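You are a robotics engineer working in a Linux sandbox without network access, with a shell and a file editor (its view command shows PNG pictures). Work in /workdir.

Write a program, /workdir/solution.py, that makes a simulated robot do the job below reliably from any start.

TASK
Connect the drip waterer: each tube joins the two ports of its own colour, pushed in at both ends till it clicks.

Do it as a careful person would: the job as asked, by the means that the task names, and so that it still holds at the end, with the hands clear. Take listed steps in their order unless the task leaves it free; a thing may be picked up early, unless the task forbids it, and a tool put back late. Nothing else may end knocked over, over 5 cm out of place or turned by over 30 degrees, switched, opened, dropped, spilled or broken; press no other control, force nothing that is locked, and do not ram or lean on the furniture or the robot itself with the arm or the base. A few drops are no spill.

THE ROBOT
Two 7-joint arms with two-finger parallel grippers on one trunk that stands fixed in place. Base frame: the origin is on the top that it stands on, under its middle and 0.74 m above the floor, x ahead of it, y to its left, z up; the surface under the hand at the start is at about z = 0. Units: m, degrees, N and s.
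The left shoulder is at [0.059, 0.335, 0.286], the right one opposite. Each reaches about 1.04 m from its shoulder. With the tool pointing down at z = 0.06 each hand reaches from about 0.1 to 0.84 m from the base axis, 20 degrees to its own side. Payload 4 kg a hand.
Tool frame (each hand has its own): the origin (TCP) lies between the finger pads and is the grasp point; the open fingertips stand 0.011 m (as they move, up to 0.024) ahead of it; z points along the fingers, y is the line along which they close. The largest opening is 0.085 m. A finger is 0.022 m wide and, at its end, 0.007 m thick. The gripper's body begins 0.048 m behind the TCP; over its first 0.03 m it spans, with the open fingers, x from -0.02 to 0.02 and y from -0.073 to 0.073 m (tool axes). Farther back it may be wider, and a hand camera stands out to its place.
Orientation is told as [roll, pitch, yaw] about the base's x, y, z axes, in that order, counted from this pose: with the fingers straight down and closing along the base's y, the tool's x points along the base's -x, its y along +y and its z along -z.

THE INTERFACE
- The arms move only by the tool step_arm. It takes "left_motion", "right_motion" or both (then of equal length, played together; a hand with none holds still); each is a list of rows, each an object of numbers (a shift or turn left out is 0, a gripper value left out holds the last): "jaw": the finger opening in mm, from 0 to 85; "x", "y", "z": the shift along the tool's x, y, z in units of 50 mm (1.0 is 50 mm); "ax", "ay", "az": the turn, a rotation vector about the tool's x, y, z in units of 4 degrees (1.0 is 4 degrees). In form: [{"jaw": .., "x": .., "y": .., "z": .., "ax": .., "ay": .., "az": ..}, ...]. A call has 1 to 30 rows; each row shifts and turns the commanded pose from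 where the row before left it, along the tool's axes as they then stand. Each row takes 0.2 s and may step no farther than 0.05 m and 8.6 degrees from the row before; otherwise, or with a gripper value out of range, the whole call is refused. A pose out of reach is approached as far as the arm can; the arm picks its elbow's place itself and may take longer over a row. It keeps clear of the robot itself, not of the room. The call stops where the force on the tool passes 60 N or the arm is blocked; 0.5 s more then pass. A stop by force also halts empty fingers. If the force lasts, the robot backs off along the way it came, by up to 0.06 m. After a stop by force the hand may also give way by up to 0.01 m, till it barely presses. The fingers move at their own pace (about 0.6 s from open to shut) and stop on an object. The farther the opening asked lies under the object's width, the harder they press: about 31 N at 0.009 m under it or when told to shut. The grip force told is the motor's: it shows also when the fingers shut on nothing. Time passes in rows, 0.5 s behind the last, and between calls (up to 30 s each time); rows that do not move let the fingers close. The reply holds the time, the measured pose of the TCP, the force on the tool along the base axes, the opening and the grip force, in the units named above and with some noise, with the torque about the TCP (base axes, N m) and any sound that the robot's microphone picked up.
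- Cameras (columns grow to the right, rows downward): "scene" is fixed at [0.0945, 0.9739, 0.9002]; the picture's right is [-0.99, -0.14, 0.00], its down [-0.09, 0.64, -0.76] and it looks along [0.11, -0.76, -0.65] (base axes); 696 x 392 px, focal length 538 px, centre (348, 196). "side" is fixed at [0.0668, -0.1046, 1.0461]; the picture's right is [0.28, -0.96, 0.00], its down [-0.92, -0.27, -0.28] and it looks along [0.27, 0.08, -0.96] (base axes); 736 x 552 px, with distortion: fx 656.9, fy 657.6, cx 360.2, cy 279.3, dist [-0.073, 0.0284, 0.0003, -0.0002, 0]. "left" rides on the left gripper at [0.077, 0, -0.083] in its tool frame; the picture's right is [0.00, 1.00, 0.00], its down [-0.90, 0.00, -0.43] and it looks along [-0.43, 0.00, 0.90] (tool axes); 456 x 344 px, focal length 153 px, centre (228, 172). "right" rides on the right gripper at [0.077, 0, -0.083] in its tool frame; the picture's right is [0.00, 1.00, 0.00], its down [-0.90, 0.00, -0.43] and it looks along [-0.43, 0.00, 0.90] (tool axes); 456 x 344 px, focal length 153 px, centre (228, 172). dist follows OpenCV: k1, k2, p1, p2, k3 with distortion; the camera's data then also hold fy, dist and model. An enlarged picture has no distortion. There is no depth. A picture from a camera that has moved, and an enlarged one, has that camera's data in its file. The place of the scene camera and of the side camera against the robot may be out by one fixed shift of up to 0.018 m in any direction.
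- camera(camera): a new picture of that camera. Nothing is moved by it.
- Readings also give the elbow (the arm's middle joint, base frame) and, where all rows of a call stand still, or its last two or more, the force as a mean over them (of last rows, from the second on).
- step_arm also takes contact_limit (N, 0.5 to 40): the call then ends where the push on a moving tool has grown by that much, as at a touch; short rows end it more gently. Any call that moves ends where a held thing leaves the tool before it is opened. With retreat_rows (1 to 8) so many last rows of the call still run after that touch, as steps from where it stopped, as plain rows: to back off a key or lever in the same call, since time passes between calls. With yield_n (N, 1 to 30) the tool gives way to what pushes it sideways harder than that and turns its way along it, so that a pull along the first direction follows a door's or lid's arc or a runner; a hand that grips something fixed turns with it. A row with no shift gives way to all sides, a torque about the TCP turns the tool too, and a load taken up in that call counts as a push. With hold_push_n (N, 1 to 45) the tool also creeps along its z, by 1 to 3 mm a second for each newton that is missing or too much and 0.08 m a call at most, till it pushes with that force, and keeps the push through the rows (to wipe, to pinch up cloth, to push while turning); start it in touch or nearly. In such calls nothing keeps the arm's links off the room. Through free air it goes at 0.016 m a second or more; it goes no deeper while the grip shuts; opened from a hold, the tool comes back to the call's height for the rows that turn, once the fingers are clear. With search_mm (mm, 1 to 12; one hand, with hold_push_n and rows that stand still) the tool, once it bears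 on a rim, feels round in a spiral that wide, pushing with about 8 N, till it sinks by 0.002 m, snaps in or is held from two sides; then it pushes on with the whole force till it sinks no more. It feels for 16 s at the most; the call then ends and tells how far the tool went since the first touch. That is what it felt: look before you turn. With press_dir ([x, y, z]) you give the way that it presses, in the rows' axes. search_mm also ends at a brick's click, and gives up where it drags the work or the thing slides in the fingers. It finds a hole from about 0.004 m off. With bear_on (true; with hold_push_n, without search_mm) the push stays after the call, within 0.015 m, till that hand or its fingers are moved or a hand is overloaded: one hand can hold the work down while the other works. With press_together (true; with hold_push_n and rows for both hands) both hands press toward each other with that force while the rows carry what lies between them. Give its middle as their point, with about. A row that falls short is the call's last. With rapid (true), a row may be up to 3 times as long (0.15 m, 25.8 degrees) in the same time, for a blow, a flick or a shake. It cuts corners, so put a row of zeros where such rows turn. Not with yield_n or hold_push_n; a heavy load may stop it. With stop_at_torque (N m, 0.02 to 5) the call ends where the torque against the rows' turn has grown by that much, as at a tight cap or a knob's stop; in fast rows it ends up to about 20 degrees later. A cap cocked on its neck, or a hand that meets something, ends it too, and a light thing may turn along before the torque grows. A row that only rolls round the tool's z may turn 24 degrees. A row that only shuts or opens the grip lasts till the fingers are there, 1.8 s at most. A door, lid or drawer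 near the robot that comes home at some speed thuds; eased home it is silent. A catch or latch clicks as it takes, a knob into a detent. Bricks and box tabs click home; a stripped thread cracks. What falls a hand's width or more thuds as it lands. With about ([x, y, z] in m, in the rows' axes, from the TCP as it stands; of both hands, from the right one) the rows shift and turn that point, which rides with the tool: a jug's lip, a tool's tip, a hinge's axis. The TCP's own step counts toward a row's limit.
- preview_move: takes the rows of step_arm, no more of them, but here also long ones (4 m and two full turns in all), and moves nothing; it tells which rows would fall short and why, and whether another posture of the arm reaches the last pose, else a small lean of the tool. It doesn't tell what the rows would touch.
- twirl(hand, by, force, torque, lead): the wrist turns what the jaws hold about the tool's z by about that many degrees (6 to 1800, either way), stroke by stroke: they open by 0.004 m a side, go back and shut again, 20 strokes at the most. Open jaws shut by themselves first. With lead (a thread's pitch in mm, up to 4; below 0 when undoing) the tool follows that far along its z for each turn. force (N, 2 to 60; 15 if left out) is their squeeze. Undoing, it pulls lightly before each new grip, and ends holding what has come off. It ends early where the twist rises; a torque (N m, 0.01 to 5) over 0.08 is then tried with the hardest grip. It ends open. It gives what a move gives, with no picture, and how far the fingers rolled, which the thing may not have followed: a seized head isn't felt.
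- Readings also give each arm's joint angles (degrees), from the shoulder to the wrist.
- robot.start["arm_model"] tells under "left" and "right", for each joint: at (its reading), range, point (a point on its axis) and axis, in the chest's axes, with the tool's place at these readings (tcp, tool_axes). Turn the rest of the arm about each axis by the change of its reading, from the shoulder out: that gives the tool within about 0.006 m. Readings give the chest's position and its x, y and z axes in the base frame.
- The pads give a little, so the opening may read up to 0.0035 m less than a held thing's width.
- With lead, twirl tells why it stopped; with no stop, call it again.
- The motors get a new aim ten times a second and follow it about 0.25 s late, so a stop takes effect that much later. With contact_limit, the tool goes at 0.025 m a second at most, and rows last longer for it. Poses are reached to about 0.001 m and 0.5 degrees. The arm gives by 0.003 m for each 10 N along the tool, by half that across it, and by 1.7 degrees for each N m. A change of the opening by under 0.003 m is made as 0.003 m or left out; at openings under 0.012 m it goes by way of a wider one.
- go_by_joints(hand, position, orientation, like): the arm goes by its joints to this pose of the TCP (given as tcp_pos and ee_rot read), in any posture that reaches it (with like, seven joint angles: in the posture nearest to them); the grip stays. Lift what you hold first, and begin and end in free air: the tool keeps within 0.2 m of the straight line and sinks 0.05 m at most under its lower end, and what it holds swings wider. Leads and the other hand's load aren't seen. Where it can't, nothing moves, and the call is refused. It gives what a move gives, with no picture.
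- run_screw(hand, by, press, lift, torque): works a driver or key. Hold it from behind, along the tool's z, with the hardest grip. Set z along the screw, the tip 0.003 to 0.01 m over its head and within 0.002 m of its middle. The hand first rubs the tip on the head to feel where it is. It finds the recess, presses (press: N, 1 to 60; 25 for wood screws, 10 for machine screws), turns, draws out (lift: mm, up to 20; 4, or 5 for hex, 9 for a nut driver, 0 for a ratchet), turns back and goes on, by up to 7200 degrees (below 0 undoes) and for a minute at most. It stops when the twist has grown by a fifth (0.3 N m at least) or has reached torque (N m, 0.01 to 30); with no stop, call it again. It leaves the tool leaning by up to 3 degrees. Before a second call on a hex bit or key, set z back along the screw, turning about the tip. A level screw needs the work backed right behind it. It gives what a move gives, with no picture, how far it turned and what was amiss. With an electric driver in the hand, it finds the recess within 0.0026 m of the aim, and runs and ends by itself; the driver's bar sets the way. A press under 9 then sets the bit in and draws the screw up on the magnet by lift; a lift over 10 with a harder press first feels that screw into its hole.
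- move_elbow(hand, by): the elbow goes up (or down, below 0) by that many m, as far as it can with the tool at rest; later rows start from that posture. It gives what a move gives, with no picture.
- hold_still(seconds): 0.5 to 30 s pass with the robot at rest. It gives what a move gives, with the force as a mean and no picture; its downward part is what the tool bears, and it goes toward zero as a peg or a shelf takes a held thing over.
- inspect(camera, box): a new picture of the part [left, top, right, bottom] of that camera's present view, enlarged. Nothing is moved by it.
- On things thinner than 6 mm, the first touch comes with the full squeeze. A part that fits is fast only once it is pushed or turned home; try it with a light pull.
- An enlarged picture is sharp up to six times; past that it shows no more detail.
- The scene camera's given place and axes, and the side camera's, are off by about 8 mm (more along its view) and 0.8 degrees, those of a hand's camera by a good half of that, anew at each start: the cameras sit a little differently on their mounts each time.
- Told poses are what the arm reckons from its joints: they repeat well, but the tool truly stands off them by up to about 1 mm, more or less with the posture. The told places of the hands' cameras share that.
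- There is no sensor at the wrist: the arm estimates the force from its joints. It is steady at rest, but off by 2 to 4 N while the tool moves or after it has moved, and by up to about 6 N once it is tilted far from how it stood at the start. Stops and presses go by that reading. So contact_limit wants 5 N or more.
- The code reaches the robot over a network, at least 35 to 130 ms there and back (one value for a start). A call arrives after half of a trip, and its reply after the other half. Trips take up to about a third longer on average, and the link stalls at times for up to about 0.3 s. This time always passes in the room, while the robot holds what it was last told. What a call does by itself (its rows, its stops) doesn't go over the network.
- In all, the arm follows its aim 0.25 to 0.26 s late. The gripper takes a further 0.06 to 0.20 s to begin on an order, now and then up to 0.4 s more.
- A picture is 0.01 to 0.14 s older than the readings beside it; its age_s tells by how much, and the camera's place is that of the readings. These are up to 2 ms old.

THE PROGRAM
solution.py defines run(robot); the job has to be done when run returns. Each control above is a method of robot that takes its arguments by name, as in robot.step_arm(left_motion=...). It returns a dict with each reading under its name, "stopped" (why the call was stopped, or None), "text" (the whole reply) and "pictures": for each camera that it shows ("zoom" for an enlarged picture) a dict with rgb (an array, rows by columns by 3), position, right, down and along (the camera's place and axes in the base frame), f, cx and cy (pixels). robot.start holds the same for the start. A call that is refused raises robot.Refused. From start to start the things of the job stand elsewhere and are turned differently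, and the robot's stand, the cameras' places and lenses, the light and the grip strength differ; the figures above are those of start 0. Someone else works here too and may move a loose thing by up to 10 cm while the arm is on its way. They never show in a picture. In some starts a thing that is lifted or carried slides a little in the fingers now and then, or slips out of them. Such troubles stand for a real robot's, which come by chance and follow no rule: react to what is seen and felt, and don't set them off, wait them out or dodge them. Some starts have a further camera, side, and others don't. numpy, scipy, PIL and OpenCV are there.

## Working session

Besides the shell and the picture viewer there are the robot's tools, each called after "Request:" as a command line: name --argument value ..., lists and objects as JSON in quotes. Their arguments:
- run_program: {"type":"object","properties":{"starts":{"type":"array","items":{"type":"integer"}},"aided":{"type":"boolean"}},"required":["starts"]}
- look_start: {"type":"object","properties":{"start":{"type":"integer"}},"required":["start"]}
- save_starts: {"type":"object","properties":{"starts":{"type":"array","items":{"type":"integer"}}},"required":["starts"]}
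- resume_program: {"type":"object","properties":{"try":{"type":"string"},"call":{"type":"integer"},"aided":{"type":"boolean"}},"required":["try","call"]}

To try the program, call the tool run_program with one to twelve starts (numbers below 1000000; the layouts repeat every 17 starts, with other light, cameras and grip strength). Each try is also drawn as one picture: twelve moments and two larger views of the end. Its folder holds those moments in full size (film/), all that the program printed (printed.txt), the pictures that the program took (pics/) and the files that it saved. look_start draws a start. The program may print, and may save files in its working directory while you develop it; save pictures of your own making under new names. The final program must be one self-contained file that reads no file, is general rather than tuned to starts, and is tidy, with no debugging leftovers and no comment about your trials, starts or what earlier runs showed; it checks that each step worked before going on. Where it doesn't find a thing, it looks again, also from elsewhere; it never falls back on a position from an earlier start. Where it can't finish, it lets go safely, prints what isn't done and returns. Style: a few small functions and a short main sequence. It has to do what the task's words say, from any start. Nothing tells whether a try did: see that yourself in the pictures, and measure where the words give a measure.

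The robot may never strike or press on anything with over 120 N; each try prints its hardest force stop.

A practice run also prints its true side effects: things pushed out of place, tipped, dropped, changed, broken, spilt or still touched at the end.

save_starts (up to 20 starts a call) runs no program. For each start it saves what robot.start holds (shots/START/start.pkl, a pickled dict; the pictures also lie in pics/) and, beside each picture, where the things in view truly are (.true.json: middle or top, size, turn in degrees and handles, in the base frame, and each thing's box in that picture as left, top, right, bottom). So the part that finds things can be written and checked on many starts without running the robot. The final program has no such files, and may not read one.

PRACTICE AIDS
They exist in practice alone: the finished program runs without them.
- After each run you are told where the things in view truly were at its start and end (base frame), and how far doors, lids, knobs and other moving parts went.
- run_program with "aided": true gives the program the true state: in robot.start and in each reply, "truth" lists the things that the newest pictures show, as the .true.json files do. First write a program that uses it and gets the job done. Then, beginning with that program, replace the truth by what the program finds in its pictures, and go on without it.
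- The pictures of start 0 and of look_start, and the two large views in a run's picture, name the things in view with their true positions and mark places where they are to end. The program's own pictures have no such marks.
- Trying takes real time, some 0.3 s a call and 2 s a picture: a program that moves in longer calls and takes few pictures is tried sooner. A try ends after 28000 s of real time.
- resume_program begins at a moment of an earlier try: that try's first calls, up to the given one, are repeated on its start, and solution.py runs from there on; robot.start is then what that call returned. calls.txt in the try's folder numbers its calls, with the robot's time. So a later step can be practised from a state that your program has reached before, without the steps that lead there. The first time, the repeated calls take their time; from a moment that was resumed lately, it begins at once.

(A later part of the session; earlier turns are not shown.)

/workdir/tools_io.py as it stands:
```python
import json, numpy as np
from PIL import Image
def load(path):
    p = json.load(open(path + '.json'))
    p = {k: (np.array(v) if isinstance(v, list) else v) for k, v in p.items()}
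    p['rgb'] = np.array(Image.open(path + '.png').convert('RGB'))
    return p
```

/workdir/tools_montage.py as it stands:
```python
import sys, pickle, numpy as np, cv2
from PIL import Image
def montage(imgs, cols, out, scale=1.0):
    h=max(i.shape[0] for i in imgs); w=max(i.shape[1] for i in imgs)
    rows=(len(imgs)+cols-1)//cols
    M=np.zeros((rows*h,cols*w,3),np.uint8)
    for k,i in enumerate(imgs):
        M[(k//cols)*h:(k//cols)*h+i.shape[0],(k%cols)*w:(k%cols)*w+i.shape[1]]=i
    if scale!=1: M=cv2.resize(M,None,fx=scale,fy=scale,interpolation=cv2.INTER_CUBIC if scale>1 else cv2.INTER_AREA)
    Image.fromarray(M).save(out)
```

View /workdir/runs/041_start165/film.png

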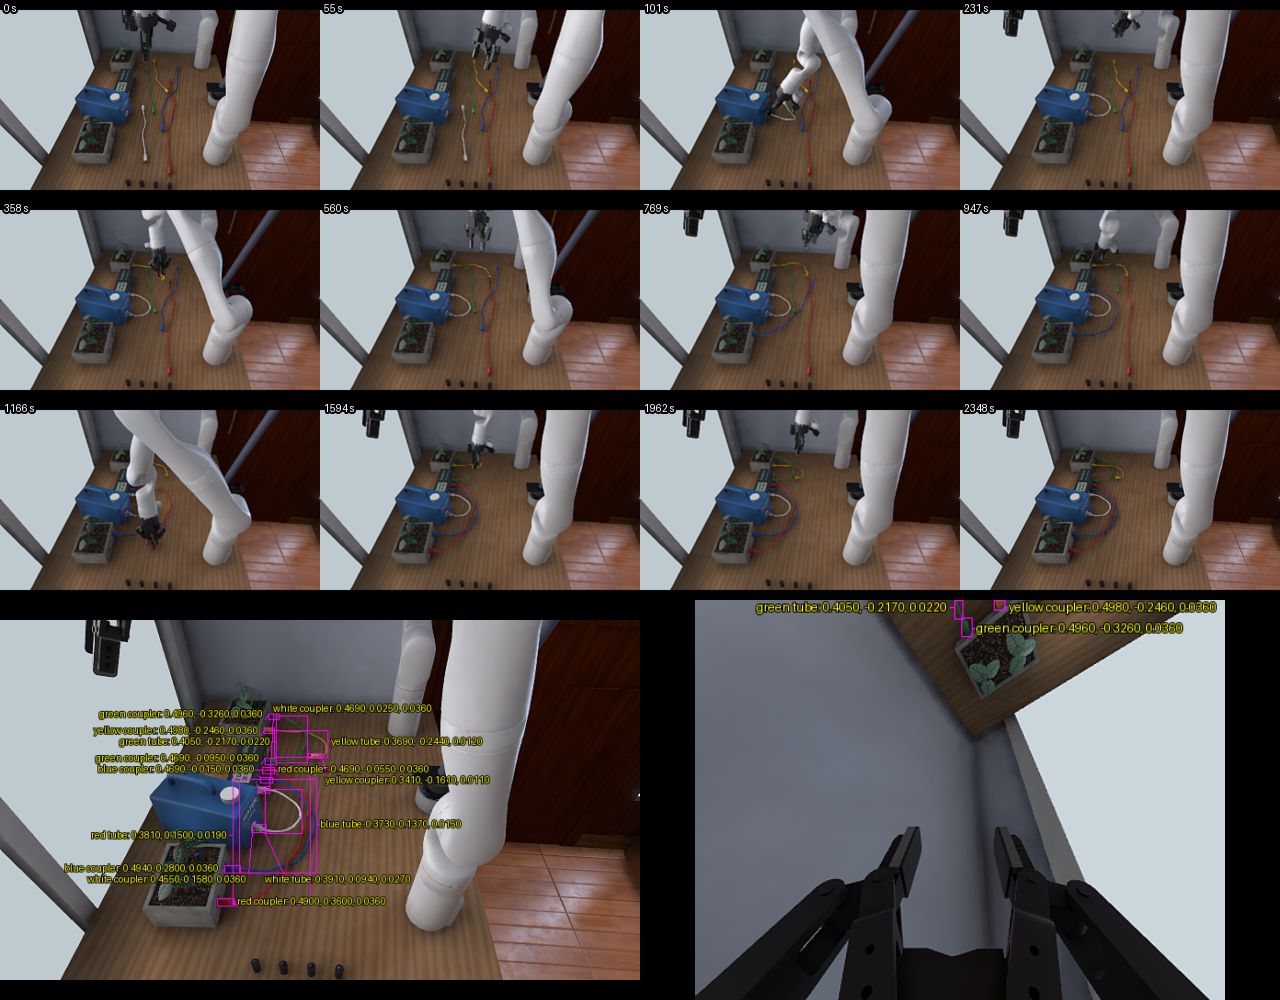

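```bash
cd /workdir; cat t_pics.py mont.py tools_run.py; head -5 runs/041_start165/calls.txt; wc -l runs/041_start165/calls.txt; ls runs/041_start165/pics | head -8
```

```text
# list zoom pictures taken low, with camera height: t_pics.py run
import sys,glob,json
for f in sorted(glob.glob(f'runs/{sys.argv[1]}/pics/*_zoom.json'),key=lambda f:int(f.split('/')[-1].split('_')[0])):
    j=json.load(open(f)); n=int(f.split('/')[-1].split('_')[0])
    if j['position'][2]<0.3 and int(sys.argv[2])<=n<=int(sys.argv[3]): print(n,'(%.2f %.2f %.2f)'%tuple(j['position']),end='  ')
import sys, glob
from tools_montage import *
d, cols, scale = sys.argv[1], int(sys.argv[2]), float(sys.argv[3])
L=[]
for n in sys.argv[4:]:
    f=[g for g in sorted(glob.glob(f'{d}/pics/{int(n):03d}_*.png'))][0]
    i=np.array(Image.open(f).convert('RGB')); cv2.putText(i,n,(5,20),0,0.6,(255,255,0),2); L.append(i)
montage(L,cols,'tmp/a.png',scale)
import sys,re,glob,json
exec(open('/workdir/solution.py').read())
from tools_io import load
def tiles(run):
    F=[f[:-5] for f in sorted(glob.glob(run+'/pics/*_zoom.json'),key=lambda f:int(f.split('/')[-1].split('_')[0]))]
    J=[json.load(open(f+'.json')) for f in F]
    K=[f for f,j in zip(F,J) if j['position'][2]>0.4]
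    return [K[i:i+6] for i in range(0,len(K),6)]
def mounts(run):
    return [np.array(m.split()[:6],float) for m in re.findall(r'mount \[(.*?)\]',open(run+'/printed.txt').read())]
def gains(run,hand):
    f=glob.glob(run+'/pics/000_%s.png'%['left','right'][hand])
    return white_balance(load(f[0][:-4])['rgb']) if f else np.ones(3,np.float32)
def pano(run,k,hand=0):
    whole, f, centre = np.zeros((688, 1368, 3), np.uint8), 459.0, np.array([684.0, 516.0])
    for n in tiles(run)[k]:
        tile=load(n); scale=f/tile['f']; shift = centre - 0.5 - scale * (np.array([tile["cx"], tile["cy"]]) - 0.5)
        cv2.warpAffine(tile["rgb"], np.c_[np.eye(2) * scale, shift], whole.shape[1::-1], whole, borderMode=cv2.BORDER_TRANSPARENT)
    M=mounts(run)
    whole=whole.astype(np.float32)*gains(run,hand)
    return View({**tile, "rgb": whole, "f": f, "cx": centre[0], "cy": centre[1]}, M[min(hand,len(M)-1)] if M else np.zeros(6))
def top(view,res=0.0015,z=0.005):
    g=lattice(np.arange(0.68,0.08,-res),np.arange(0.48,-0.48,-res),[z]); n=len(np.arange(0.68,0.08,-res))
    return view.sample(view.rgb,g).reshape(n,-1,3).clip(0,255).astype(np.uint8)
if __name__=='__main__':
    run=sys.argv[1]; T=tiles(run); ks=[int(k) for k in sys.argv[3:]] or range(len(T)); cols=int(sys.argv[2]); L=[]
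    for k in ks:
        im=top(pano(run,k),0.96*cols/1280).copy(); im=(255*(im/255)**0.75).astype(np.uint8); cv2.putText(im,f"{k%len(T)}:{T[k][0].split('/')[-1][:-5]}",(3,16),0,0.5,(255,255,0),1); L.append(im)
    while len(L)%cols: L.append(L[0]*0)
    cv2.imwrite('/workdir/tmp/a.png',np.vstack([np.hstack(L[i:i+cols]) for i in range(0,len(L),cols)])[...,::-1])
1 1.9 s go_by_joints
2 3.7 s go_by_joints
3 6.4 s go_by_joints
4 7.6 s hold_still
5 7.7 s inspect
1472 runs/041_start165/calls.txt
000_left.json
000_left.png
000_right.json
000_right.png
000_scene.json
000_scene.png
000_side.json
000_side.png
```

```bash
cd /workdir; cat p1.py
```

```text
"""Connect the drip waterer: push both couplers of every tube into the two ports of its colour.

Lengths are in metres and angles in degrees. A lean is (yaw, tilt, roll) of a hand; a pose is (x, y, yaw).
"""
import copy
import itertools
from collections import Counter, namedtuple
from contextlib import contextmanager

import cv2
import numpy as np
from scipy import ndimage
from scipy.optimize import least_squares, minimize
from scipy.spatial.transform import Rotation

UP = np.array([0.0, 0.0, 1.0])
FINGERS_DOWN = np.diag([-1.0, 1.0, -1.0])
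# Hue and its spread for each tube, shortest first, so that later tubes lie round the earlier ones.
HUES = {"white": None, "yellow": (52, 15), "blue": (223, 16), "green": (131, 25), "red": (0, 12)}
PORT_HEIGHT, RING_OUTER, RING_INNER = 0.036, 0.0147, 0.0059
COUPLER_RADIUS, COUPLER_HALF, STEM_LENGTH, TUBE_RADIUS = 0.0075, 0.012, 0.011, 0.003
RIM_OFFSET, RIM_WIDTH, SOIL_HEIGHT = 0.076, 0.008, 0.0685

End = namedtuple("End", "colour centre yaw")
# How a coupler sits in the fingers: its middle in the tool's axes, and the tilt of the hand at which it is level.
Hold = namedtuple("Hold", "offset tilt")


class Setback(Exception):
    """A step did not work; the hand lets go and the job is looked over again."""


# ---------------------------------------------------------------- geometry

def heading(yaw):
    return np.array([np.cos(np.radians(yaw)), np.sin(np.radians(yaw)), 0.0])


def frame(yaw):
    """Rows: ahead, left and up for something that faces along yaw."""
    return np.array([heading(yaw), heading(yaw + 90), UP])


def attitude(yaw, tilt, roll):
    """Tool axes for a hand that faces along yaw, leans back by tilt and rolls about that heading."""
    return Rotation.from_euler("yxz", [-tilt, roll, yaw], degrees=True).as_matrix() @ FINGERS_DOWN


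def ramp(x, zero, one):
    return np.clip((x - zero) / (one - zero), 0, 1)


def lattice(*axes):
    return np.stack(np.meshgrid(*axes, indexing="ij"), -1).reshape(-1, len(axes))


def circles(yaw, radii, angles):
    """Points (angles by radii by 3) on upright circles that face along yaw; angle 0 is the top."""
    angles = np.radians(angles)[:, None]
    return (np.cos(angles) * UP - np.sin(angles) * heading(yaw + 90))[:, None] * np.asarray(radii)[:, None]


def barrel(*sections):
    """Corners of an eight-sided body along x, from its (x, half width) sections."""
    angles = np.radians(np.arange(22.5, 360, 45))
    return np.array([[x, r * 1.082 * np.cos(a), r * 1.082 * np.sin(a)] for x, r in sections for a in angles])


BODY = barrel((-0.012, 0.0065), (-0.011, 0.0075), (0.011, 0.0075), (0.012, 0.0065))
BOOT = barrel((-0.020, 0.0037), (-0.012, 0.0046))
STEM = barrel((0.012, 0.0028), (0.022, 0.0028), (0.023, 0.002))
TAIL = barrel((-0.040, 0.008), (-0.020, 0.0037))


def facet_edges():
    """The edges of a coupler that show from behind, and last three lines across its smooth top, as pairs of points."""
    def rim(x, radius, first=-67.5, last=67.5):
        angles = np.radians(np.arange(first, last + 1, 45))
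        return np.c_[np.full(len(angles), x), radius * np.sin(angles), radius * np.cos(angles)]

    rear, front = rim(-0.011, 0.0081), rim(0.011, 0.0081)
    flanks = [rim(-0.011, 0.0081, 112.5, 157.5), rim(-0.011, 0.0081, -157.5, -112.5)]
    boot = [rim(-0.02, 0.0039, -45, 45), rim(-0.02, 0.0039, 80, 125), rim(-0.02, 0.0039, -125, -80)]
    lines = [rear, front, (rear[1], front[1]), (rear[2], front[2]), *flanks, rim(-0.012, 0.007), *boot, rim(-0.008, 0.0081)]
    return np.array([pair for line in lines for pair in zip(line, line[1:])])


EDGES = facet_edges()


class Station:
    """A thing with ports. Its pose is that of the middle of the face that bears them, looking into it."""

    def __init__(self, name, ports, blocks, least_tilt=10, fixed=False):
        self.name, self.ports, self.least_tilt, self.fixed = name, ports, least_tilt, fixed
        self.blocks = [((near, -half, 0), (far, half, top)) for near, far, half, top in blocks]
        self.joined, self.failures = set(), Counter()
        self.pose = self.home = None
        self.handled = False

    def open_ports(self):
        return [colour for colour in self.ports if colour not in self.joined]

    def update(self, pose, colours):
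        """Take over a newly seen pose if the station has moved; home is where it stood before the robot moved it."""
        moved = np.inf if self.pose is None else max(np.linalg.norm(self.port(c, pose) - self.port(c)) for c in colours)
        if moved > 0.025 and not self.handled:
            self.home = pose
        if not self.fixed and (moved > 0.004 or abs(pose[2] - self.pose[2]) > 1.5):
            log("  ", self.name, "at", pose, "was", self.pose, "" if self.handled or moved < 0.015 or moved > 1 else "SOMEONE")  #D
            self.pose = pose
        self.handled = False

    def at(self, local, pose=None):
        """Points given in this station's own axes, as places in the room."""
        x, y, yaw = self.pose if pose is None else pose
        return np.asarray(local) @ frame(yaw) + [x, y, 0]

    def port(self, colour, pose=None):
        return self.at([0, self.ports[colour], PORT_HEIGHT], pose)

    def boxes(self):
        plugs = [((-0.032, self.ports[c] - COUPLER_RADIUS, PORT_HEIGHT - COUPLER_RADIUS),
                  (0, self.ports[c] + COUPLER_RADIUS, PORT_HEIGHT + COUPLER_RADIUS)) for c in self.joined]
        return np.array(self.blocks + plugs)

    def gap(self, points, pose=None):
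        """The least distance from these points to the station; below zero where one is inside."""
        x, y, yaw = self.pose if pose is None else pose
        local = ((points - [x, y, 0]) @ frame(yaw).T)[:, None]
        boxes = self.boxes()
        beyond = np.maximum(boxes[:, 0] - local, local - boxes[:, 1])
        return (np.linalg.norm(np.maximum(beyond, 0), axis=-1) + np.minimum(beyond.max(-1), 0)).min()


def make_stations():
    """The kit: where each port sits to the left of its face's middle, and blocks (near, far, half width, top)."""
    planter = [(0, 0.13, 0.08, 0.075), (0.03, 0.13, 0.08, 0.155)]
    return [Station("pump", {"white": 0.08, "blue": 0.04, "red": 0.0, "green": -0.04, "yellow": -0.08},
                    [(0, 0.075, 0.104, 0.072)], fixed=True),
            Station("canister", {"white": 0.0}, [(0, 0.23, 0.055, 0.128), (0.01, 0.21, 0.025, 0.166)], least_tilt=25),
            Station("left planter", {"red": 0.04, "blue": -0.04}, planter),
            Station("right planter", {"yellow": 0.04, "green": -0.04}, planter)]


# ---------------------------------------------------------------- seeing

def values_at(image, pixels):
    """An image's values between its pixels; zero outside it."""
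    flat = np.resize((pixels - 0.5).astype(np.float32), (pixels.size // 2048 + 1, 1024, 2))
    values = cv2.remap(np.asarray(image, np.float32), flat, None, cv2.INTER_LINEAR)
    return values.reshape(-1, *image.shape[2:])[:pixels.size // 2].reshape(pixels.shape[:-1] + image.shape[2:])


def white_balance(rgb):
    """The gains that undo a hand camera's dimness and colour cast, judged by the bluish black gripper in its picture."""
    pixels = rgb[len(rgb) * 3 // 4:].reshape(-1, 3).astype(np.float32)
    dark = pixels[np.argsort(pixels.sum(1))][len(pixels) // 7:len(pixels) * 3 // 7]
    gains = np.float32([1.015, 1.0, 1.1]) / (dark.mean(0) + 0.1)
    return gains / gains.min() * np.float32(np.clip(90 / (np.median(rgb[:len(rgb) // 2]) + 1), 1, 3))


class View:
    """A hand camera's picture, with its pose corrected for how the camera sits on its mount."""

    def __init__(self, picture, mount):
        self.picture, self.rgb, self.tints = picture, picture["rgb"], {}
        told = np.column_stack([picture["right"], picture["down"], picture["along"]])
        self.origin = picture["position"] + told @ mount[:3]
        self.axes = (Rotation.from_matrix(told) * Rotation.from_rotvec(mount[3:])).as_matrix()
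        self.f, self.centre = picture["f"], np.array([picture["cx"], picture["cy"]])

    def project(self, points):
        local = (points - self.origin) @ self.axes
        return self.centre + self.f * local[..., :2] / np.maximum(local[..., 2:], 1e-3)

    def onto(self, pixels, point, normal):
        """Where the rays through these pixels meet a plane."""
        flat = (pixels - self.centre) / self.f
        rays = np.concatenate([flat, np.ones_like(flat[..., :1])], -1) @ self.axes.T
        return self.origin + rays * ((point - self.origin) @ normal / (rays @ normal))[..., None]

    def sample(self, image, points):
        """Values of an image of this view at points in the room."""
        return values_at(image, self.project(points))

    def tint(self, colour):
        """How much each pixel looks like this colour, from 0 to 1."""
        if not self.tints:
            smooth = cv2.GaussianBlur(np.minimum(self.rgb / 255, 1), (0, 0), 0.7)
            hue, saturation, value = cv2.split(cv2.cvtColor(smooth, cv2.COLOR_RGB2HSV))
            for name, band in HUES.items():
                if band is None:
                    self.tints[name] = ramp(saturation, 0.28, 0.18) * ramp(value, 0.25, 0.40)
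                else:
                    off = np.abs((hue - band[0] + 180) % 360 - 180)
                    self.tints[name] = ramp(off, band[1] + 3, band[1] - 3) * ramp(saturation, 0.25, 0.42) * ramp(value, 0.06, 0.12)
        return self.tints[colour]

    def blank(self, station):
        """Take a station out of the tints, so that it is not mistaken for anything else."""
        for (low, high), colour in itertools.product(station.boxes(), HUES):
            corners = self.project(station.at(lattice(*zip(low - 0.002, high + 0.002))))
            cv2.fillConvexPoly(self.tint(colour), cv2.convexHull(corners.astype(np.int32)), 0)

    def mended(self):
        """A copy in which each tint is filled in where another tube lies across it."""
        view, disc = copy.copy(self), cv2.getStructuringElement(cv2.MORPH_ELLIPSE, (15, 15))
        coloured = cv2.dilate(tube_map(self, HUES), np.ones((3, 3)))
        view.tints = {c: np.minimum(cv2.morphologyEx(tube_map(self, [c]), cv2.MORPH_CLOSE, disc), coloured) for c in HUES}
        return view


def spot_rings(view, colour):
    """The centres of what may be open ports of this colour in a picture, the likeliest first."""
    tint = view.tint(colour)
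    places = lattice(np.arange(0.3, 0.72, 0.002), np.arange(-0.48, 0.48, 0.002), [PORT_HEIGHT])
    places = places[(view.sample(tint, places[:, None] + [0.01 * UP, -0.01 * UP]) > 0.3).all(1)]
    places = places[view.sample(view.rgb, places).max(1) < 0.8 * view.sample(view.rgb, places + 0.01 * UP).max(1)]
    if len(places) == 0:
        return []
    scores = np.zeros(len(places))
    for yaw in range(-30, 31, 10):
        points = places[:, None, None] + circles(yaw, [0.002, 0.0085, 0.012, 0.019], np.arange(0, 360, 30))
        rgb, coloured = view.sample(view.rgb, points), view.sample(tint, points)
        paint = np.median(rgb[:, :, 1:3], (1, 2), keepdims=True) + 1
        alike = (coloured * ramp(np.linalg.norm(rgb - paint, axis=-1) / np.linalg.norm(paint, axis=-1), 0.35, 0.15)).mean(1)
        scores = np.maximum(scores, coloured[..., 1:3].mean((1, 2)) * (1 - alike[:, 0]) * (1 - alike[:, 3]))
    found = []
    while scores.max() > 0.55 and len(found) < 4:
        found.append(places[scores.argmax()])
        scores[np.linalg.norm(places - found[-1], axis=1) < 0.02] = 0
    return found


def ring_edges(view, centre, yaw):
    """Pixels on the outer and inner rim of a port's ring, and the radius that each should have."""
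    angles = np.arange(0, 360, 7.5)
    paint = np.median(view.sample(view.rgb, centre + circles(yaw, [0.009, 0.011], angles)), (0, 1))
    pixels, radii = [], []
    for radius, span in ((RING_OUTER, 0.0035), (RING_INNER, -0.002)):
        points = centre + circles(yaw, radius + np.linspace(-span, span, 41), angles)
        change = np.linalg.norm(view.sample(view.rgb, points) - paint, axis=-1)
        slope = ndimage.gaussian_filter1d(change, 2.5, axis=1, order=1)
        k = slope.argmax(1)
        sound = (k > 2) & (k < 38) & (change[:, 0] < 0.3 * np.linalg.norm(paint)) & (slope.max(1) > 0.8)
        pixels.append(view.project(points[np.arange(len(k)), k])[sound])
        radii.append(np.full(sound.sum(), radius))
    return np.concatenate(pixels), np.concatenate(radii)


def ring_misfit(view, edges, centre, yaw):
    """How far, in millimetres, each of these edge pixels lies off its rim."""
    return (np.linalg.norm(view.onto(edges[0], centre, heading(yaw)) - centre, axis=1) - edges[1]) * 1000


def fit_rings(view, station, pose, centres):
    """A station's pose from the rims of its rings, given roughly as {colour: centre}, and the share of rim that fits.

    Blur makes a ring look narrower, so the radius of each rim is left a little free.
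    """
    def misfit(x):
        rims = [ring_misfit(view, e, station.port(c, x[:3]), x[2]) - np.where(e[1] == RING_OUTER, x[3], x[4]) for c, e in edges.items()]
        return np.r_[np.concatenate(rims), x[3:] / 2]

    for _ in range(4):
        edges = {colour: ring_edges(view, centre, pose[2]) for colour, centre in centres.items()}
        if sum(len(radii) for _, radii in edges.values()) < 20:
            return pose, 0.0
        fit = least_squares(misfit, np.r_[pose, 0, 0], loss="soft_l1", f_scale=0.3, x_scale=[0.001, 0.001, 1, 1, 1])
        pose, centres = fit.x[:3], {colour: station.port(colour, fit.x[:3]) for colour in centres}
    return pose, (np.abs(fit.fun[:-2]) < 1.0).sum() / (96 * len(centres))


def locate(view, station):
    """The pose of a station from its open ports in a picture, and the colours of the ports seen.

    A lone ring says little about the turn, so the turn last known is tried first and is favoured.
    """
    def fellows(pose):
        return {colour: centre for colour, centre in rings if np.linalg.norm(centre - station.port(colour, pose)) < 0.007}

    rings = [(colour, centre) for colour in station.open_ports() for centre in spot_rings(view, colour)
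             if station.pose is None or np.linalg.norm(centre - station.port(colour)) < (0.005 if station.fixed else 0.15)]
    best, known = (0.0, None, {}), 0 if station.pose is None else station.pose[2]
    for guess, (colour, centre) in itertools.product((known, -25, 25), rings):
        yaws = sorted(range(-44, 45, 2), key=lambda yaw: abs(yaw - guess))
        poses = [np.r_[(centre - station.ports[colour] * heading(yaw + 90))[:2], yaw] for yaw in yaws]
        pose = max(poses, key=lambda pose: len(fellows(pose)))
        centres = fellows(pose)
        if len(centres) >= len(best[2]) and (guess == known or len(centres) == 1):
            pose, share = fit_rings(view, station, pose, centres)
            merit = share * len(centres) + 0.15 * (guess == known)
            if share > 0.4 and abs(pose[2]) < 60 and merit > best[0]:
                best = (merit, pose, centres)
    return best[1], list(best[2])


def plug_cover(view, station, colour):
    """How much of the place just before a port shows its colour: near 1 with a coupler in it, near 0 without."""
    patch = lattice(-np.arange(0.012, 0.031, 0.002), np.arange(-0.006, 0.0061, 0.002), [0]) @ frame(station.pose[2])
    return view.sample(view.tint(colour), station.port(colour) + patch).mean()


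def shows_open(view, station, colour):
    return (plug_cover(view, station, colour) < 0.35
            and any(np.linalg.norm(centre - station.port(colour)) < 0.025 for centre in spot_rings(view, colour)))


def sharp_rings(view, pump):
    """The rims of those open rings of the pump that show clearly in a view, as (colour, edges)."""
    for colour in pump.open_ports():
        for centre in [c for c in spot_rings(view, colour) if np.linalg.norm(c - pump.port(colour)) < 0.03][:1]:
            for _ in range(3):
                edges = ring_edges(view, centre, pump.pose[2])
                centre = least_squares(lambda c: np.r_[ring_misfit(view, edges, c, pump.pose[2]), c - centre], centre,
                                       loss="soft_l1", f_scale=0.3, x_scale=0.001).x
            if len(edges[1]) > 50:
                yield colour, edges


def fit_mount(views, pump, fingers):
    """How a camera sits on its mount, and the pump's pose, from views of its open ports taken from several sides.

    fingers is a view of the hand's own fingers, with the point between their tips.
    """
    def misfit(x):
        mount, pose, slack = x[:6], x[6:9], x[9:].reshape(-1, 3)
        moved = [View(view.picture, mount) for view in views]
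        rims = np.concatenate([ring_misfit(moved[k], edges, pump.port(c, pose) + slack[k], pose[2]) for k, c, edges in sightings])
        aside = View(fingers[0].picture, mount).project(fingers[1]) @ [1, -slant] - top
        return np.r_[rims / (1 + (rims / 0.6) ** 2) ** 0.25, aside * 3, mount[:3] * 200, mount[3:] * 100, slack.ravel() * 2000]

    top, slant = mirror_line(*fingers)
    sightings = [(k, colour, edges) for k, view in enumerate(views) for colour, edges in sharp_rings(view, pump)]
    if len({k for k, _, _ in sightings}) < 4:
        raise Setback("the pump's rings were not seen from enough sides")
    scale = np.r_[[0.001] * 3, [0.005] * 3, 0.001, 0.001, 1, [0.001] * 3 * len(views)]
    x = least_squares(misfit, np.r_[np.zeros(6), pump.pose, np.zeros(3 * len(views))], x_scale=scale, xtol=1e-4, ftol=1e-4).x
    log("   mount", x[:9], len(sightings), np.abs(x[9:]).max())  #D
    return x[:6], x[6:9]


def mirror_line(view, middle):
    """The line of a picture in which the fingers, with this point between them, are mirror images: (column at the top, slant)."""
    column, row = np.round(view.project(middle)).astype(int)
    grey = cv2.GaussianBlur(view.rgb.mean(2), (0, 0), 1.2)
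    slope, rows = np.clip(np.gradient(grey, axis=1), -4, 4), np.arange(row - 20, min(row + 120, len(grey)))[:, None]

    def likeness(line):
        middles = (line[0] + line[1] * rows).astype(int)
        left, right = (slope[rows, np.clip(middles + side * np.arange(45, 110), 0, slope.shape[1] - 1)] for side in (-1, 1))
        return -(left * right).sum()

    lines = lattice(column + np.arange(-90, 91), np.arange(-0.2, 0.201, 0.02))
    return max(((through - slant * row, slant) for through, slant in lines), key=likeness)


def coupler_match(view, colour, centre, yaw):
    """How well a coupler at this place explains the picture: (outline, dark stem), each from 0 to 1."""
    shapes = [view.project(centre + part @ frame(yaw)) - 0.5 for part in (BODY, BOOT, STEM, TAIL)]
    halo = int(0.003 * view.f / max((centre - view.origin) @ view.axes[:, 2], 0.05)) + 1
    low = np.floor(np.vstack(shapes[:3]).min(0)).astype(int) - halo - 1
    high = np.ceil(np.vstack(shapes[:3]).max(0)).astype(int) + halo + 2
    if low.min() < 0 or high[0] > view.rgb.shape[1] or high[1] > view.rgb.shape[0]:
        return 0.0, 0.0
    window = np.s_[low[1]:high[1], low[0]:high[0]]
    tint, grey = view.tint(colour)[window], view.rgb[window].max(2)
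    scale = max(1, 160 // max(tint.shape))
    masks = []
    for shape in shapes:
        mask = np.zeros((tint.shape[0] * scale, tint.shape[1] * scale), np.uint8)
        corners = np.round(((shape - low + 0.5) * scale - 0.5) * 16).astype(np.int32)
        cv2.fillConvexPoly(mask, cv2.convexHull(corners), 255, cv2.LINE_AA, 4)
        masks.append(cv2.resize(mask, tint.shape[::-1], interpolation=cv2.INTER_AREA) / np.float32(255))
    solid = np.maximum(masks[0], masks[1])
    around = np.clip(cv2.dilate(solid, np.ones((2 * halo + 1,) * 2)) - np.maximum(solid, masks[3]), 0, 1)
    stem = np.clip(masks[2] - solid, 0, 1)
    dark = (1 - tint) * ramp(grey / ((grey * solid).sum() / solid.sum() + 1), 0.75, 0.45)
    return (tint * solid).sum() / (solid.sum() + (tint * around).sum()), (dark * stem).sum() / (stem.sum() + 1)


def fit_coupler(view, colour, near):
    """The coupler that lies on the table near a point, and how well it matches."""
    def match(x):
        centre = np.array([x[0], x[1], COUPLER_RADIUS])
        return np.dot(coupler_match(view, colour, centre, x[2]), [0.9, 0.1])

    def polish(yaw):
        start = np.array([near[0], near[1], yaw])
        options = {"initial_simplex": np.vstack([start, start + np.diag([0.002, 0.002, 8])]), "fatol": 2e-4, "xatol": 9}
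        x = minimize(lambda x: -match(x), start, method="Nelder-Mead", options=options).x
        return End(colour, np.array([x[0], x[1], COUPLER_RADIUS]), (x[2] + 180) % 360 - 180), match(x)

    def tube_behind(end):
        tint, line = view.tint(colour), np.linspace(0.022, 0.036, 8)[:, None] * heading(end.yaw)
        return (view.sample(tint, end.centre - 0.002 * UP - line) - view.sample(tint, end.centre + line)).mean()

    yaw = max(range(0, 360, 15), key=lambda yaw: match([near[0], near[1], yaw]))
    return max(polish(yaw), polish(yaw + 180), key=lambda fit: fit[1] + 0.2 * tube_behind(fit[0]))


def spot_couplers(view, colour):
    """What may be couplers of this colour on the table in a picture, as (end, match), the surest first."""
    xs, ys = np.arange(0.09, 0.62, 0.001), np.arange(-0.46, 0.46, 0.001)
    places = lattice(xs, ys, [COUPLER_RADIUS]).reshape(len(xs), len(ys), 3)
    depth = ndimage.distance_transform_edt(ndimage.binary_closing(view.sample(view.tint(colour), places) > 0.5))
    labels, _ = ndimage.label(depth > 5.5)
    found = []
    for k, box in enumerate(ndimage.find_objects(labels), 1):
        core = labels[box] == k
        if depth[box][core].max() < 17 and max(core.shape) < 90:
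            found.append(fit_coupler(view, colour, np.average(places[box][core], 0, (depth[box][core] - 5.5) ** 3)))
    return sorted(found, key=lambda fit: -fit[1])


def trace(view, end, count=27):
    """Follow a tube back from its coupler, also under other tubes: yields (point, yaw toward the coupler) at every centimetre."""
    tint, yaw = cv2.GaussianBlur(view.tint(end.colour), (0, 0), 1.5), end.yaw
    point = end.centre * [1, 1, 0] + TUBE_RADIUS * UP - 0.025 * heading(yaw)
    for _ in range(count):
        yield point, yaw
        for spread, reach in (45, np.arange(0.004, 0.025, 0.002)), (25, np.arange(0.025, 0.06, 0.002)):
            yaws = yaw + np.arange(-spread, spread + 1, 5)
            cover = view.sample(tint, point - np.array([heading(a) for a in yaws])[:, None] * reach[:, None]).mean(1)
            if cover.max() > 0.25:
                break
        else:
            return
        yaw = yaws[cover.argmax()]
        point = point - 0.01 * heading(yaw)


def far_end(view, end):
    """Roughly where the other end of a coupler's tube is, for when that is hidden; None if the tube can't be followed."""
    seen_at = view.onto(view.project(end.centre), COUPLER_RADIUS * UP, UP)
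    way = list(trace(view, end._replace(centre=seen_at), 60))
    if len(way) < 12:
        return None
    point, yaw = way[-3]
    return End(end.colour, (point - 0.004 * heading(yaw)) * [1, 1, 0] + COUPLER_RADIUS * UP, yaw % 360 - 180)


def centre_on_tube(view, colour, point, yaw):
    """The point on the middle line of a tube that runs along yaw near this point."""
    points = point + lattice([-0.004, 0, 0.004], np.arange(-0.012, 0.0121, 0.0005), [0]) @ frame(yaw)
    tint = view.sample(view.tint(colour), points) > 0.5
    if not 18 < tint.sum() < 60:
        raise Setback("the tube does not lie as it seemed to")
    return points[tint].mean(0)


def tube_map(view, colours):
    """Where tubes of these colours lie in a picture, without the fringes that blur makes."""
    tints = [view.tint(colour) for colour in colours] or [view.tint("white") * 0]
    return cv2.morphologyEx(np.max(tints, 0), cv2.MORPH_OPEN, np.ones((3, 3)))


def crosses(view, tubes, start, stop, height=2 * TUBE_RADIUS):
    """Whether a straight line at this height over the table meets one of these tubes."""
    points = np.linspace(start, stop, int(np.linalg.norm(stop - start) / 0.0015) + 2) * [1, 1, 0] + height * UP
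    return (view.sample(tubes, points) > 0.5).sum() >= 2


def crowded(view, others, centre, yaw, radius, jaw):
    """Whether another tube lies where the fingers would come down beside this point."""
    reach = np.arange(radius + 0.002, jaw / 2000 + 0.0085, 0.001)
    prints = lattice(np.arange(-0.014, 0.0141, 0.001), np.r_[-reach, reach], [0]) @ frame(yaw)
    return (view.sample(others, centre * [1, 1, 0] + 0.004 * UP + prints) > 0.5).sum() > 20


def edge_match(view, image, centres, axes, gap):
    """How well the edges of a coupler, at each of these places, lie on steps in an image."""
    corners = view.project(centres[:, None, None] + np.einsum("nij,ekj->neki", axes, EDGES))
    along = corners[:, :, 1:] - corners[:, :, :1]
    across = along[..., ::-1] * [gap, -gap] / np.linalg.norm(along, axis=-1, keepdims=True)
    pixels = corners[:, :, :1] + along * np.linspace(0.15, 0.85, 6)[:, None]
    steps = np.tanh(np.linalg.norm(values_at(image, pixels + across) - values_at(image, pixels - across), axis=-1) / 0.2).mean(2)
    return (steps[:, :-3].sum(1) - steps[:, -3:].sum(1)) / (len(EDGES) - 3)


def sight_hold(view, place, tool, hold):
    """How a coupler now sits in the fingers of a tool at this place, and how well that matches; hold is how it last sat."""
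    centre, axes = place + tool @ hold.offset, tool @ attitude(0, hold.tilt, 0).T
    ray = (centre - view.origin) / np.linalg.norm(centre - view.origin)
    shifts = np.array([np.cross(ray, axes[:, 1]), ray, axes[:, 1]]) / 1000
    coarse, fine = (cv2.GaussianBlur(np.log(view.rgb + 20), (0, 0), blur) for blur in (1.5, 1.0))

    def match(x, image, gap):
        turned = axes @ Rotation.from_euler("xy", x[:, 3:], degrees=True).as_matrix()
        return edge_match(view, image, centre + x[:, :3] @ shifts, turned, gap) - 0.002 * x[:, 1] ** 2

    def polish(x):
        options = {"initial_simplex": np.vstack([x, x + np.diag([0.3, 1.5, 0.3, 4, 2])]), "xatol": 0.1, "fatol": 1e-4}
        fit = minimize(lambda x: -match(x[None], fine, 1.5)[0], x, method="Nelder-Mead", options=options)
        return -fit.fun - 0.06 * (max(abs(fit.x[0]) / 2, abs(fit.x[4]) / 4) > 1), fit.x

    seeds = []
    for pitch in np.arange(-24, np.degrees(np.arccos(ray @ axes[:, 0])) - 12, 2):
        grid = lattice(np.arange(-9, 9.1, 0.4), [-3, 0, 3], [-0.8, 0, 0.8], np.arange(-20, 21, 8), [pitch])
        scores = match(grid, coarse, 2.5)
        seeds.append((scores.max() + (pitch == 0), grid[scores.argmax()]))
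    score, x = max((polish(x) for _, x in sorted(seeds, key=lambda seed: -seed[0])[:6]), key=lambda fit: fit[0])
    log("   hold", np.round(x, 1), round(score, 2))  #D
    return Hold(hold.offset + tool.T @ (x[:3] @ shifts), hold.tilt + x[4]), score


def sight_socket(view, colour, port, yaw, roll):
    """Where a port's socket is, seen through the gap between the fingers; None if it is not near that place."""
    shifts = lattice([0], np.arange(-0.009, 0.0091, 0.00025), np.arange(-0.006, 0.0061, 0.00025)) @ frame(yaw)
    around, top = np.arange(0, 360, 15), roll + np.arange(-24, 25, 6)
    pairs = np.vstack([circles(yaw, [RING_INNER - 0.0005, RING_INNER + 0.0005], around), circles(yaw, [0.0028, 0.0037], around),
                       circles(yaw, [RING_OUTER - 0.0005, RING_OUTER + 0.0005], top)])
    rgb = view.sample(view.rgb, port + shifts[:, None, None] + pairs)
    scores = np.tanh(np.linalg.norm(rgb[:, :, 0] - rgb[:, :, 1], axis=-1) / 40).mean(1)
    socket = port + shifts[scores.argmax()]
    painted = view.sample(view.tint(colour), socket + circles(yaw, [0.008, 0.010, 0.012], top)).mean()
    log("   socket", frame(yaw) @ (socket - port) * 1000, round(scores.max(), 2), round(painted, 2))  #D
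    return view.onto(view.project(socket), port, UP) if scores.max() > 0.45 and painted > 0.3 else None
```

```bash
cd /workdir; python t_pics.py 041_start165 0 800
```

```text
19 (0.27 -0.05 0.24)  23 (0.31 0.05 0.21)  27 (0.34 -0.06 0.24)  31 (0.30 -0.16 0.21)  34 (0.29 -0.06 0.13)  55 (0.37 0.25 0.13)  64 (0.37 0.25 0.06)  73 (0.31 0.17 0.09)  74 (0.31 0.17 0.09)  113 (0.26 -0.05 0.24)  116 (0.30 0.05 0.21)  120 (0.33 -0.05 0.24)  123 (0.30 -0.16 0.21)  127 (0.29 -0.05 0.13)  136 (0.32 0.15 0.13)  144 (0.32 0.15 0.07)  151 (0.32 0.03 0.09)  152 (0.32 0.03 0.09)  181 (0.37 -0.23 0.14)  189 (0.37 -0.22 0.08)  196 (0.36 -0.22 0.10)  197 (0.36 -0.22 0.10)  248 (0.33 -0.14 0.17)  262 (0.37 -0.18 0.09)  267 (0.37 -0.18 0.09)  272 (0.36 -0.17 0.09)  280 (0.32 -0.13 0.09)  281 (0.32 -0.13 0.09)  292 (0.32 -0.13 0.09)  293 (0.32 -0.13 0.09)  329 (0.35 -0.36 0.14)  359 (0.40 -0.33 0.16)  397 (0.26 -0.27 0.16)  404 (0.26 -0.27 0.10)  431 (0.29 0.11 0.15)  438 (0.29 0.11 0.09)  445 (0.36 0.28 0.11)  446 (0.36 0.28 0.11)  477 (0.27 -0.03 0.17)  504 (0.27 -0.03 0.17)  531 (0.31 0.09 0.16)  562 (0.34 0.01 0.17)  576 (0.33 0.01 0.10)  581 (0.32 0.02 0.09)  587 (0.34 -0.01 0.11)  588 (0.34 -0.01 0.11)  614 (0.39 -0.15 0.15)  621 (0.38 -0.15 0.09)  628 (0.37 -0.29 0.11)  629 (0.37 -0.29 0.11)  660 (0.34 -0.15 0.15)  668 (0.34 -0.15 0.09)  674 (0.34 -0.09 0.11)  675 (0.34 -0.09 0.11)  706 (0.28 -0.03 0.14)  713 (0.28 -0.03 0.08)  719 (0.33 -0.05 0.10)  720 (0.33 -0.05 0.10)  751 (0.27 0.31 0.16)  765 (0.32 0.21 0.09)  771 (0.33 0.20 0.09)  777 (0.36 0.33 0.11)  778 (0.36 0.33 0.11)  
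```

```bash
cd /workdir; python tools_run.py runs/041_start165 4 0 1 2 3 4 5 6 7 8 9 10 11 12 13 14 15 16 17 18 19; cp tmp/a.png tmp/b.png
```

```text
(no output)
```

View /workdir/tmp/b.png

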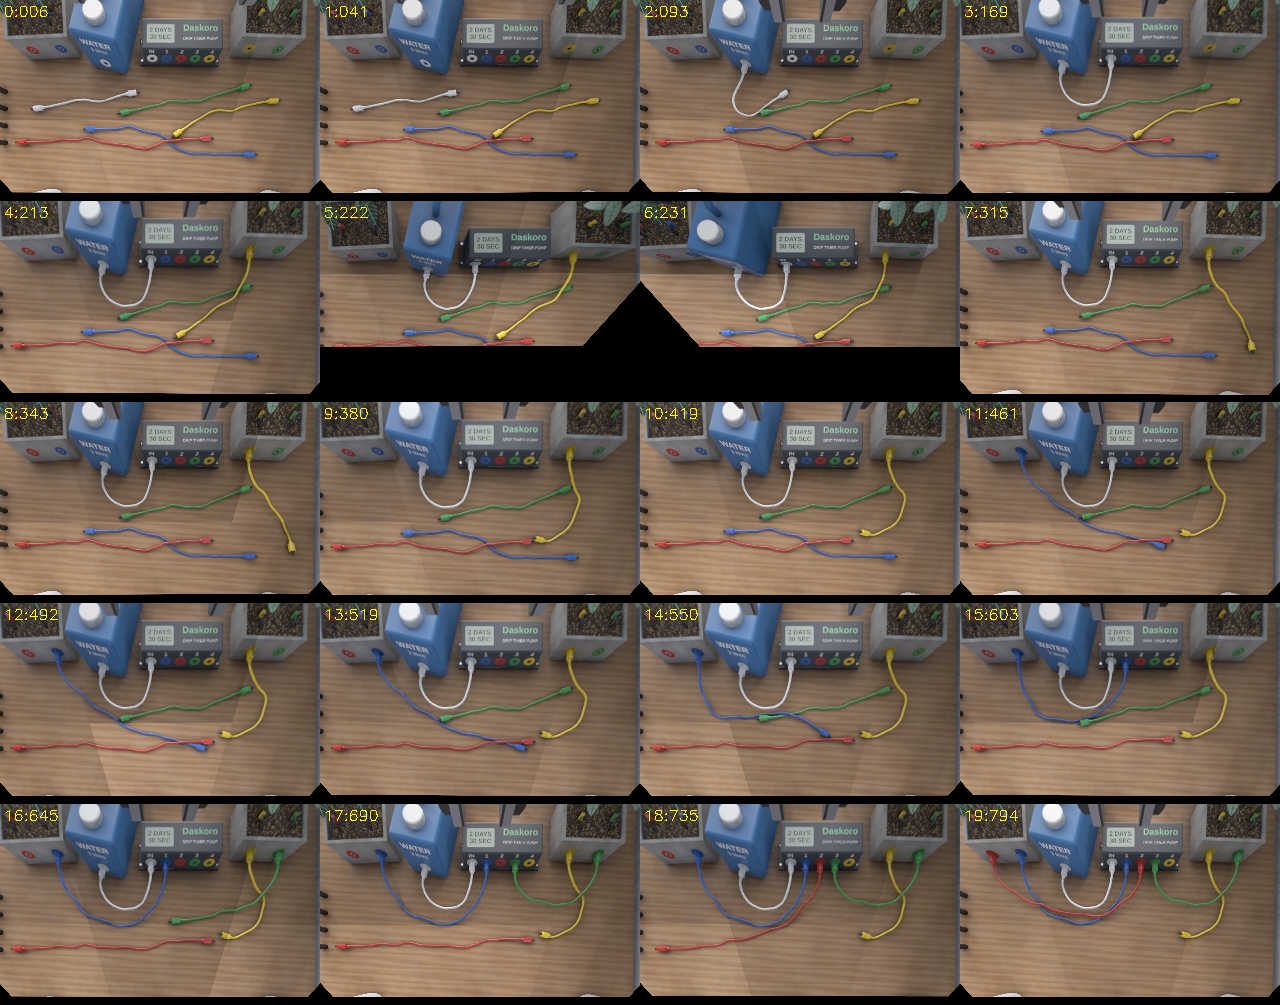

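```bash
cd /workdir; python t_pics.py 041_start165 780 1500; python mont.py runs/041_start165 4 0.7 248 262 267 272 280 281 292 293 329 359 397 404
```

```text
824 (0.27 -0.29 0.16)  831 (0.28 -0.29 0.10)  853 (0.26 -0.25 0.16)  861 (0.27 -0.26 0.09)  883 (0.27 -0.30 0.16)  890 (0.28 -0.30 0.10)  917 (0.26 -0.21 0.16)  924 (0.27 -0.22 0.10)  953 (0.23 -0.24 0.16)  960 (0.24 -0.25 0.09)  982 (0.25 -0.19 0.16)  989 (0.26 -0.20 0.09)  1012 (0.25 -0.22 0.16)  1019 (0.25 -0.24 0.10)  1045 (0.27 -0.17 0.16)  1052 (0.27 -0.18 0.10)  1081 (0.23 -0.22 0.16)  1088 (0.24 -0.23 0.10)  1110 (0.25 -0.17 0.16)  1118 (0.25 -0.18 0.09)  1140 (0.25 -0.20 0.16)  1147 (0.25 -0.21 0.09)  1173 (0.28 -0.13 0.15)  1181 (0.28 -0.14 0.09)  1203 (0.27 -0.16 0.16)  1210 (0.27 -0.17 0.10)  1238 (0.24 -0.22 0.16)  1245 (0.25 -0.23 0.10)  1267 (0.24 -0.33 0.16)  1274 (0.25 -0.34 0.10)  1302 (0.25 -0.18 0.16)  1309 (0.25 -0.19 0.10)  1331 (0.25 -0.20 0.16)  1338 (0.25 -0.21 0.10)  1366 (0.26 -0.17 0.15)  1373 (0.26 -0.18 0.09)  1396 (0.24 -0.25 0.16)  1403 (0.24 -0.26 0.09)  1429 (0.25 -0.19 0.16)  1437 (0.25 -0.20 0.10)  1459 (0.27 -0.15 0.16)  1466 (0.27 -0.16 0.10)  1493 (0.25 -0.19 0.16)  1500 (0.25 -0.20 0.09)  
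```

View /workdir/tmp/a.png

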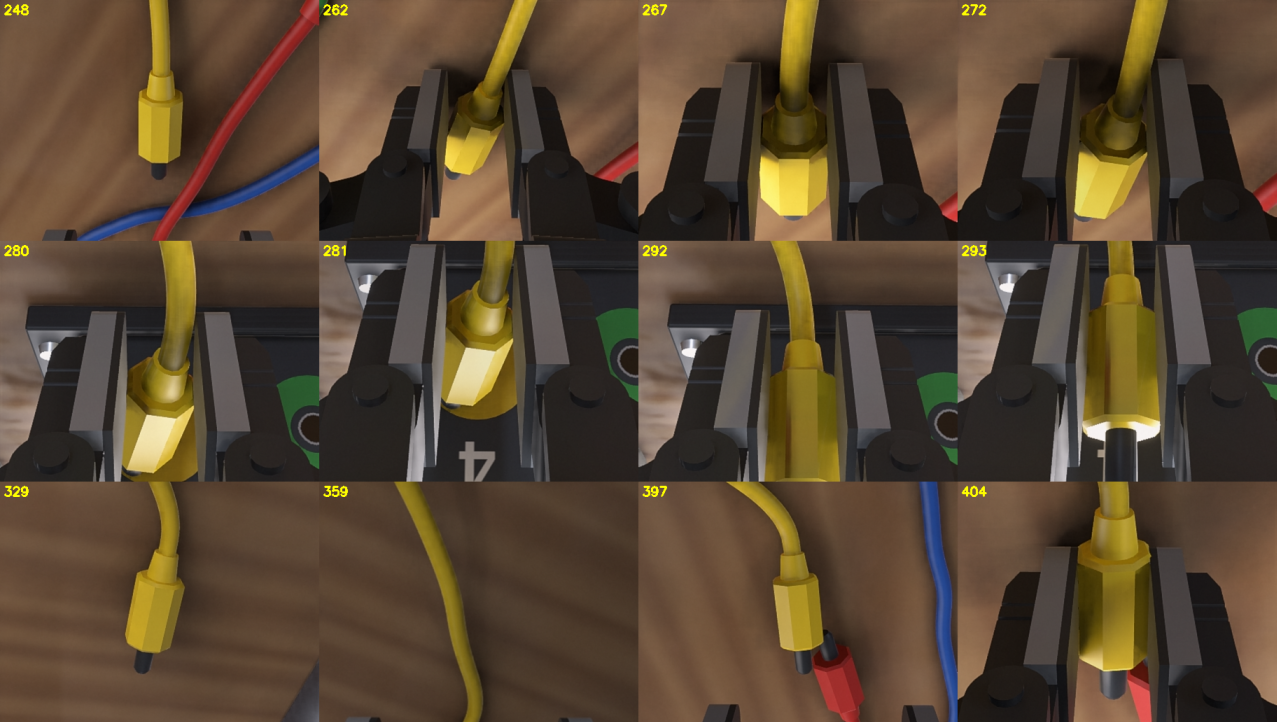

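```bash
cd /workdir; python mont.py runs/041_start165 4 0.7 824 831 853 861 883 890 917 924 1459 1466 1493 1500; sed -n 240,300p runs/041_start165/calls.txt | tr '\n' ';'
```

```text
240 362.8 s go_by_joints;241 364.8 s go_by_joints;242 367.5 s step_arm;243 368.7 s hold_still;244 368.8 s inspect;245 369.6 s inspect;246 370.5 s step_arm;247 371.6 s hold_still;248 372.4 s step_arm;249 374.6 s step_arm;250 381.5 s step_arm;251 382.3 s step_arm;252 388.9 s step_arm;253 390.2 s step_arm;254 391.5 s hold_still;255 391.6 s inspect;256 392.5 s inspect;257 393.3 s step_arm;258 394.4 s hold_still;259 395.2 s step_arm;260 397.7 s step_arm;261 399.9 s step_arm;262 400.7 s step_arm;263 401.5 s step_arm;264 405.9 s step_arm;265 408.9 s step_arm;266 410.7 s go_by_joints;267 412.4 s go_by_joints;268 416.1 s step_arm;269 418.9 s step_arm;270 419.9 s step_arm;271 421.1 s step_arm;272 422.7 s go_by_joints;273 424.3 s go_by_joints;274 426.1 s go_by_joints;275 427.3 s hold_still;276 427.4 s inspect;277 427.6 s inspect;278 427.7 s inspect;279 427.8 s inspect;280 427.9 s inspect;281 428.0 s inspect;282 438.4 s go_by_joints;283 441.3 s go_by_joints;284 444.8 s go_by_joints;285 447.9 s go_by_joints;286 449.1 s step_arm;287 450.9 s go_by_joints;288 452.2 s hold_still;289 452.3 s inspect;290 453.7 s step_arm;291 456.8 s step_arm;292 457.9 s hold_still;293 459.3 s step_arm;294 460.3 s step_arm;295 462.6 s step_arm;296 464.4 s go_by_joints;297 467.4 s go_by_joints;298 470.8 s go_by_joints;299 473.5 s go_by_joints;300 476.9 s go_by_joints;
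```

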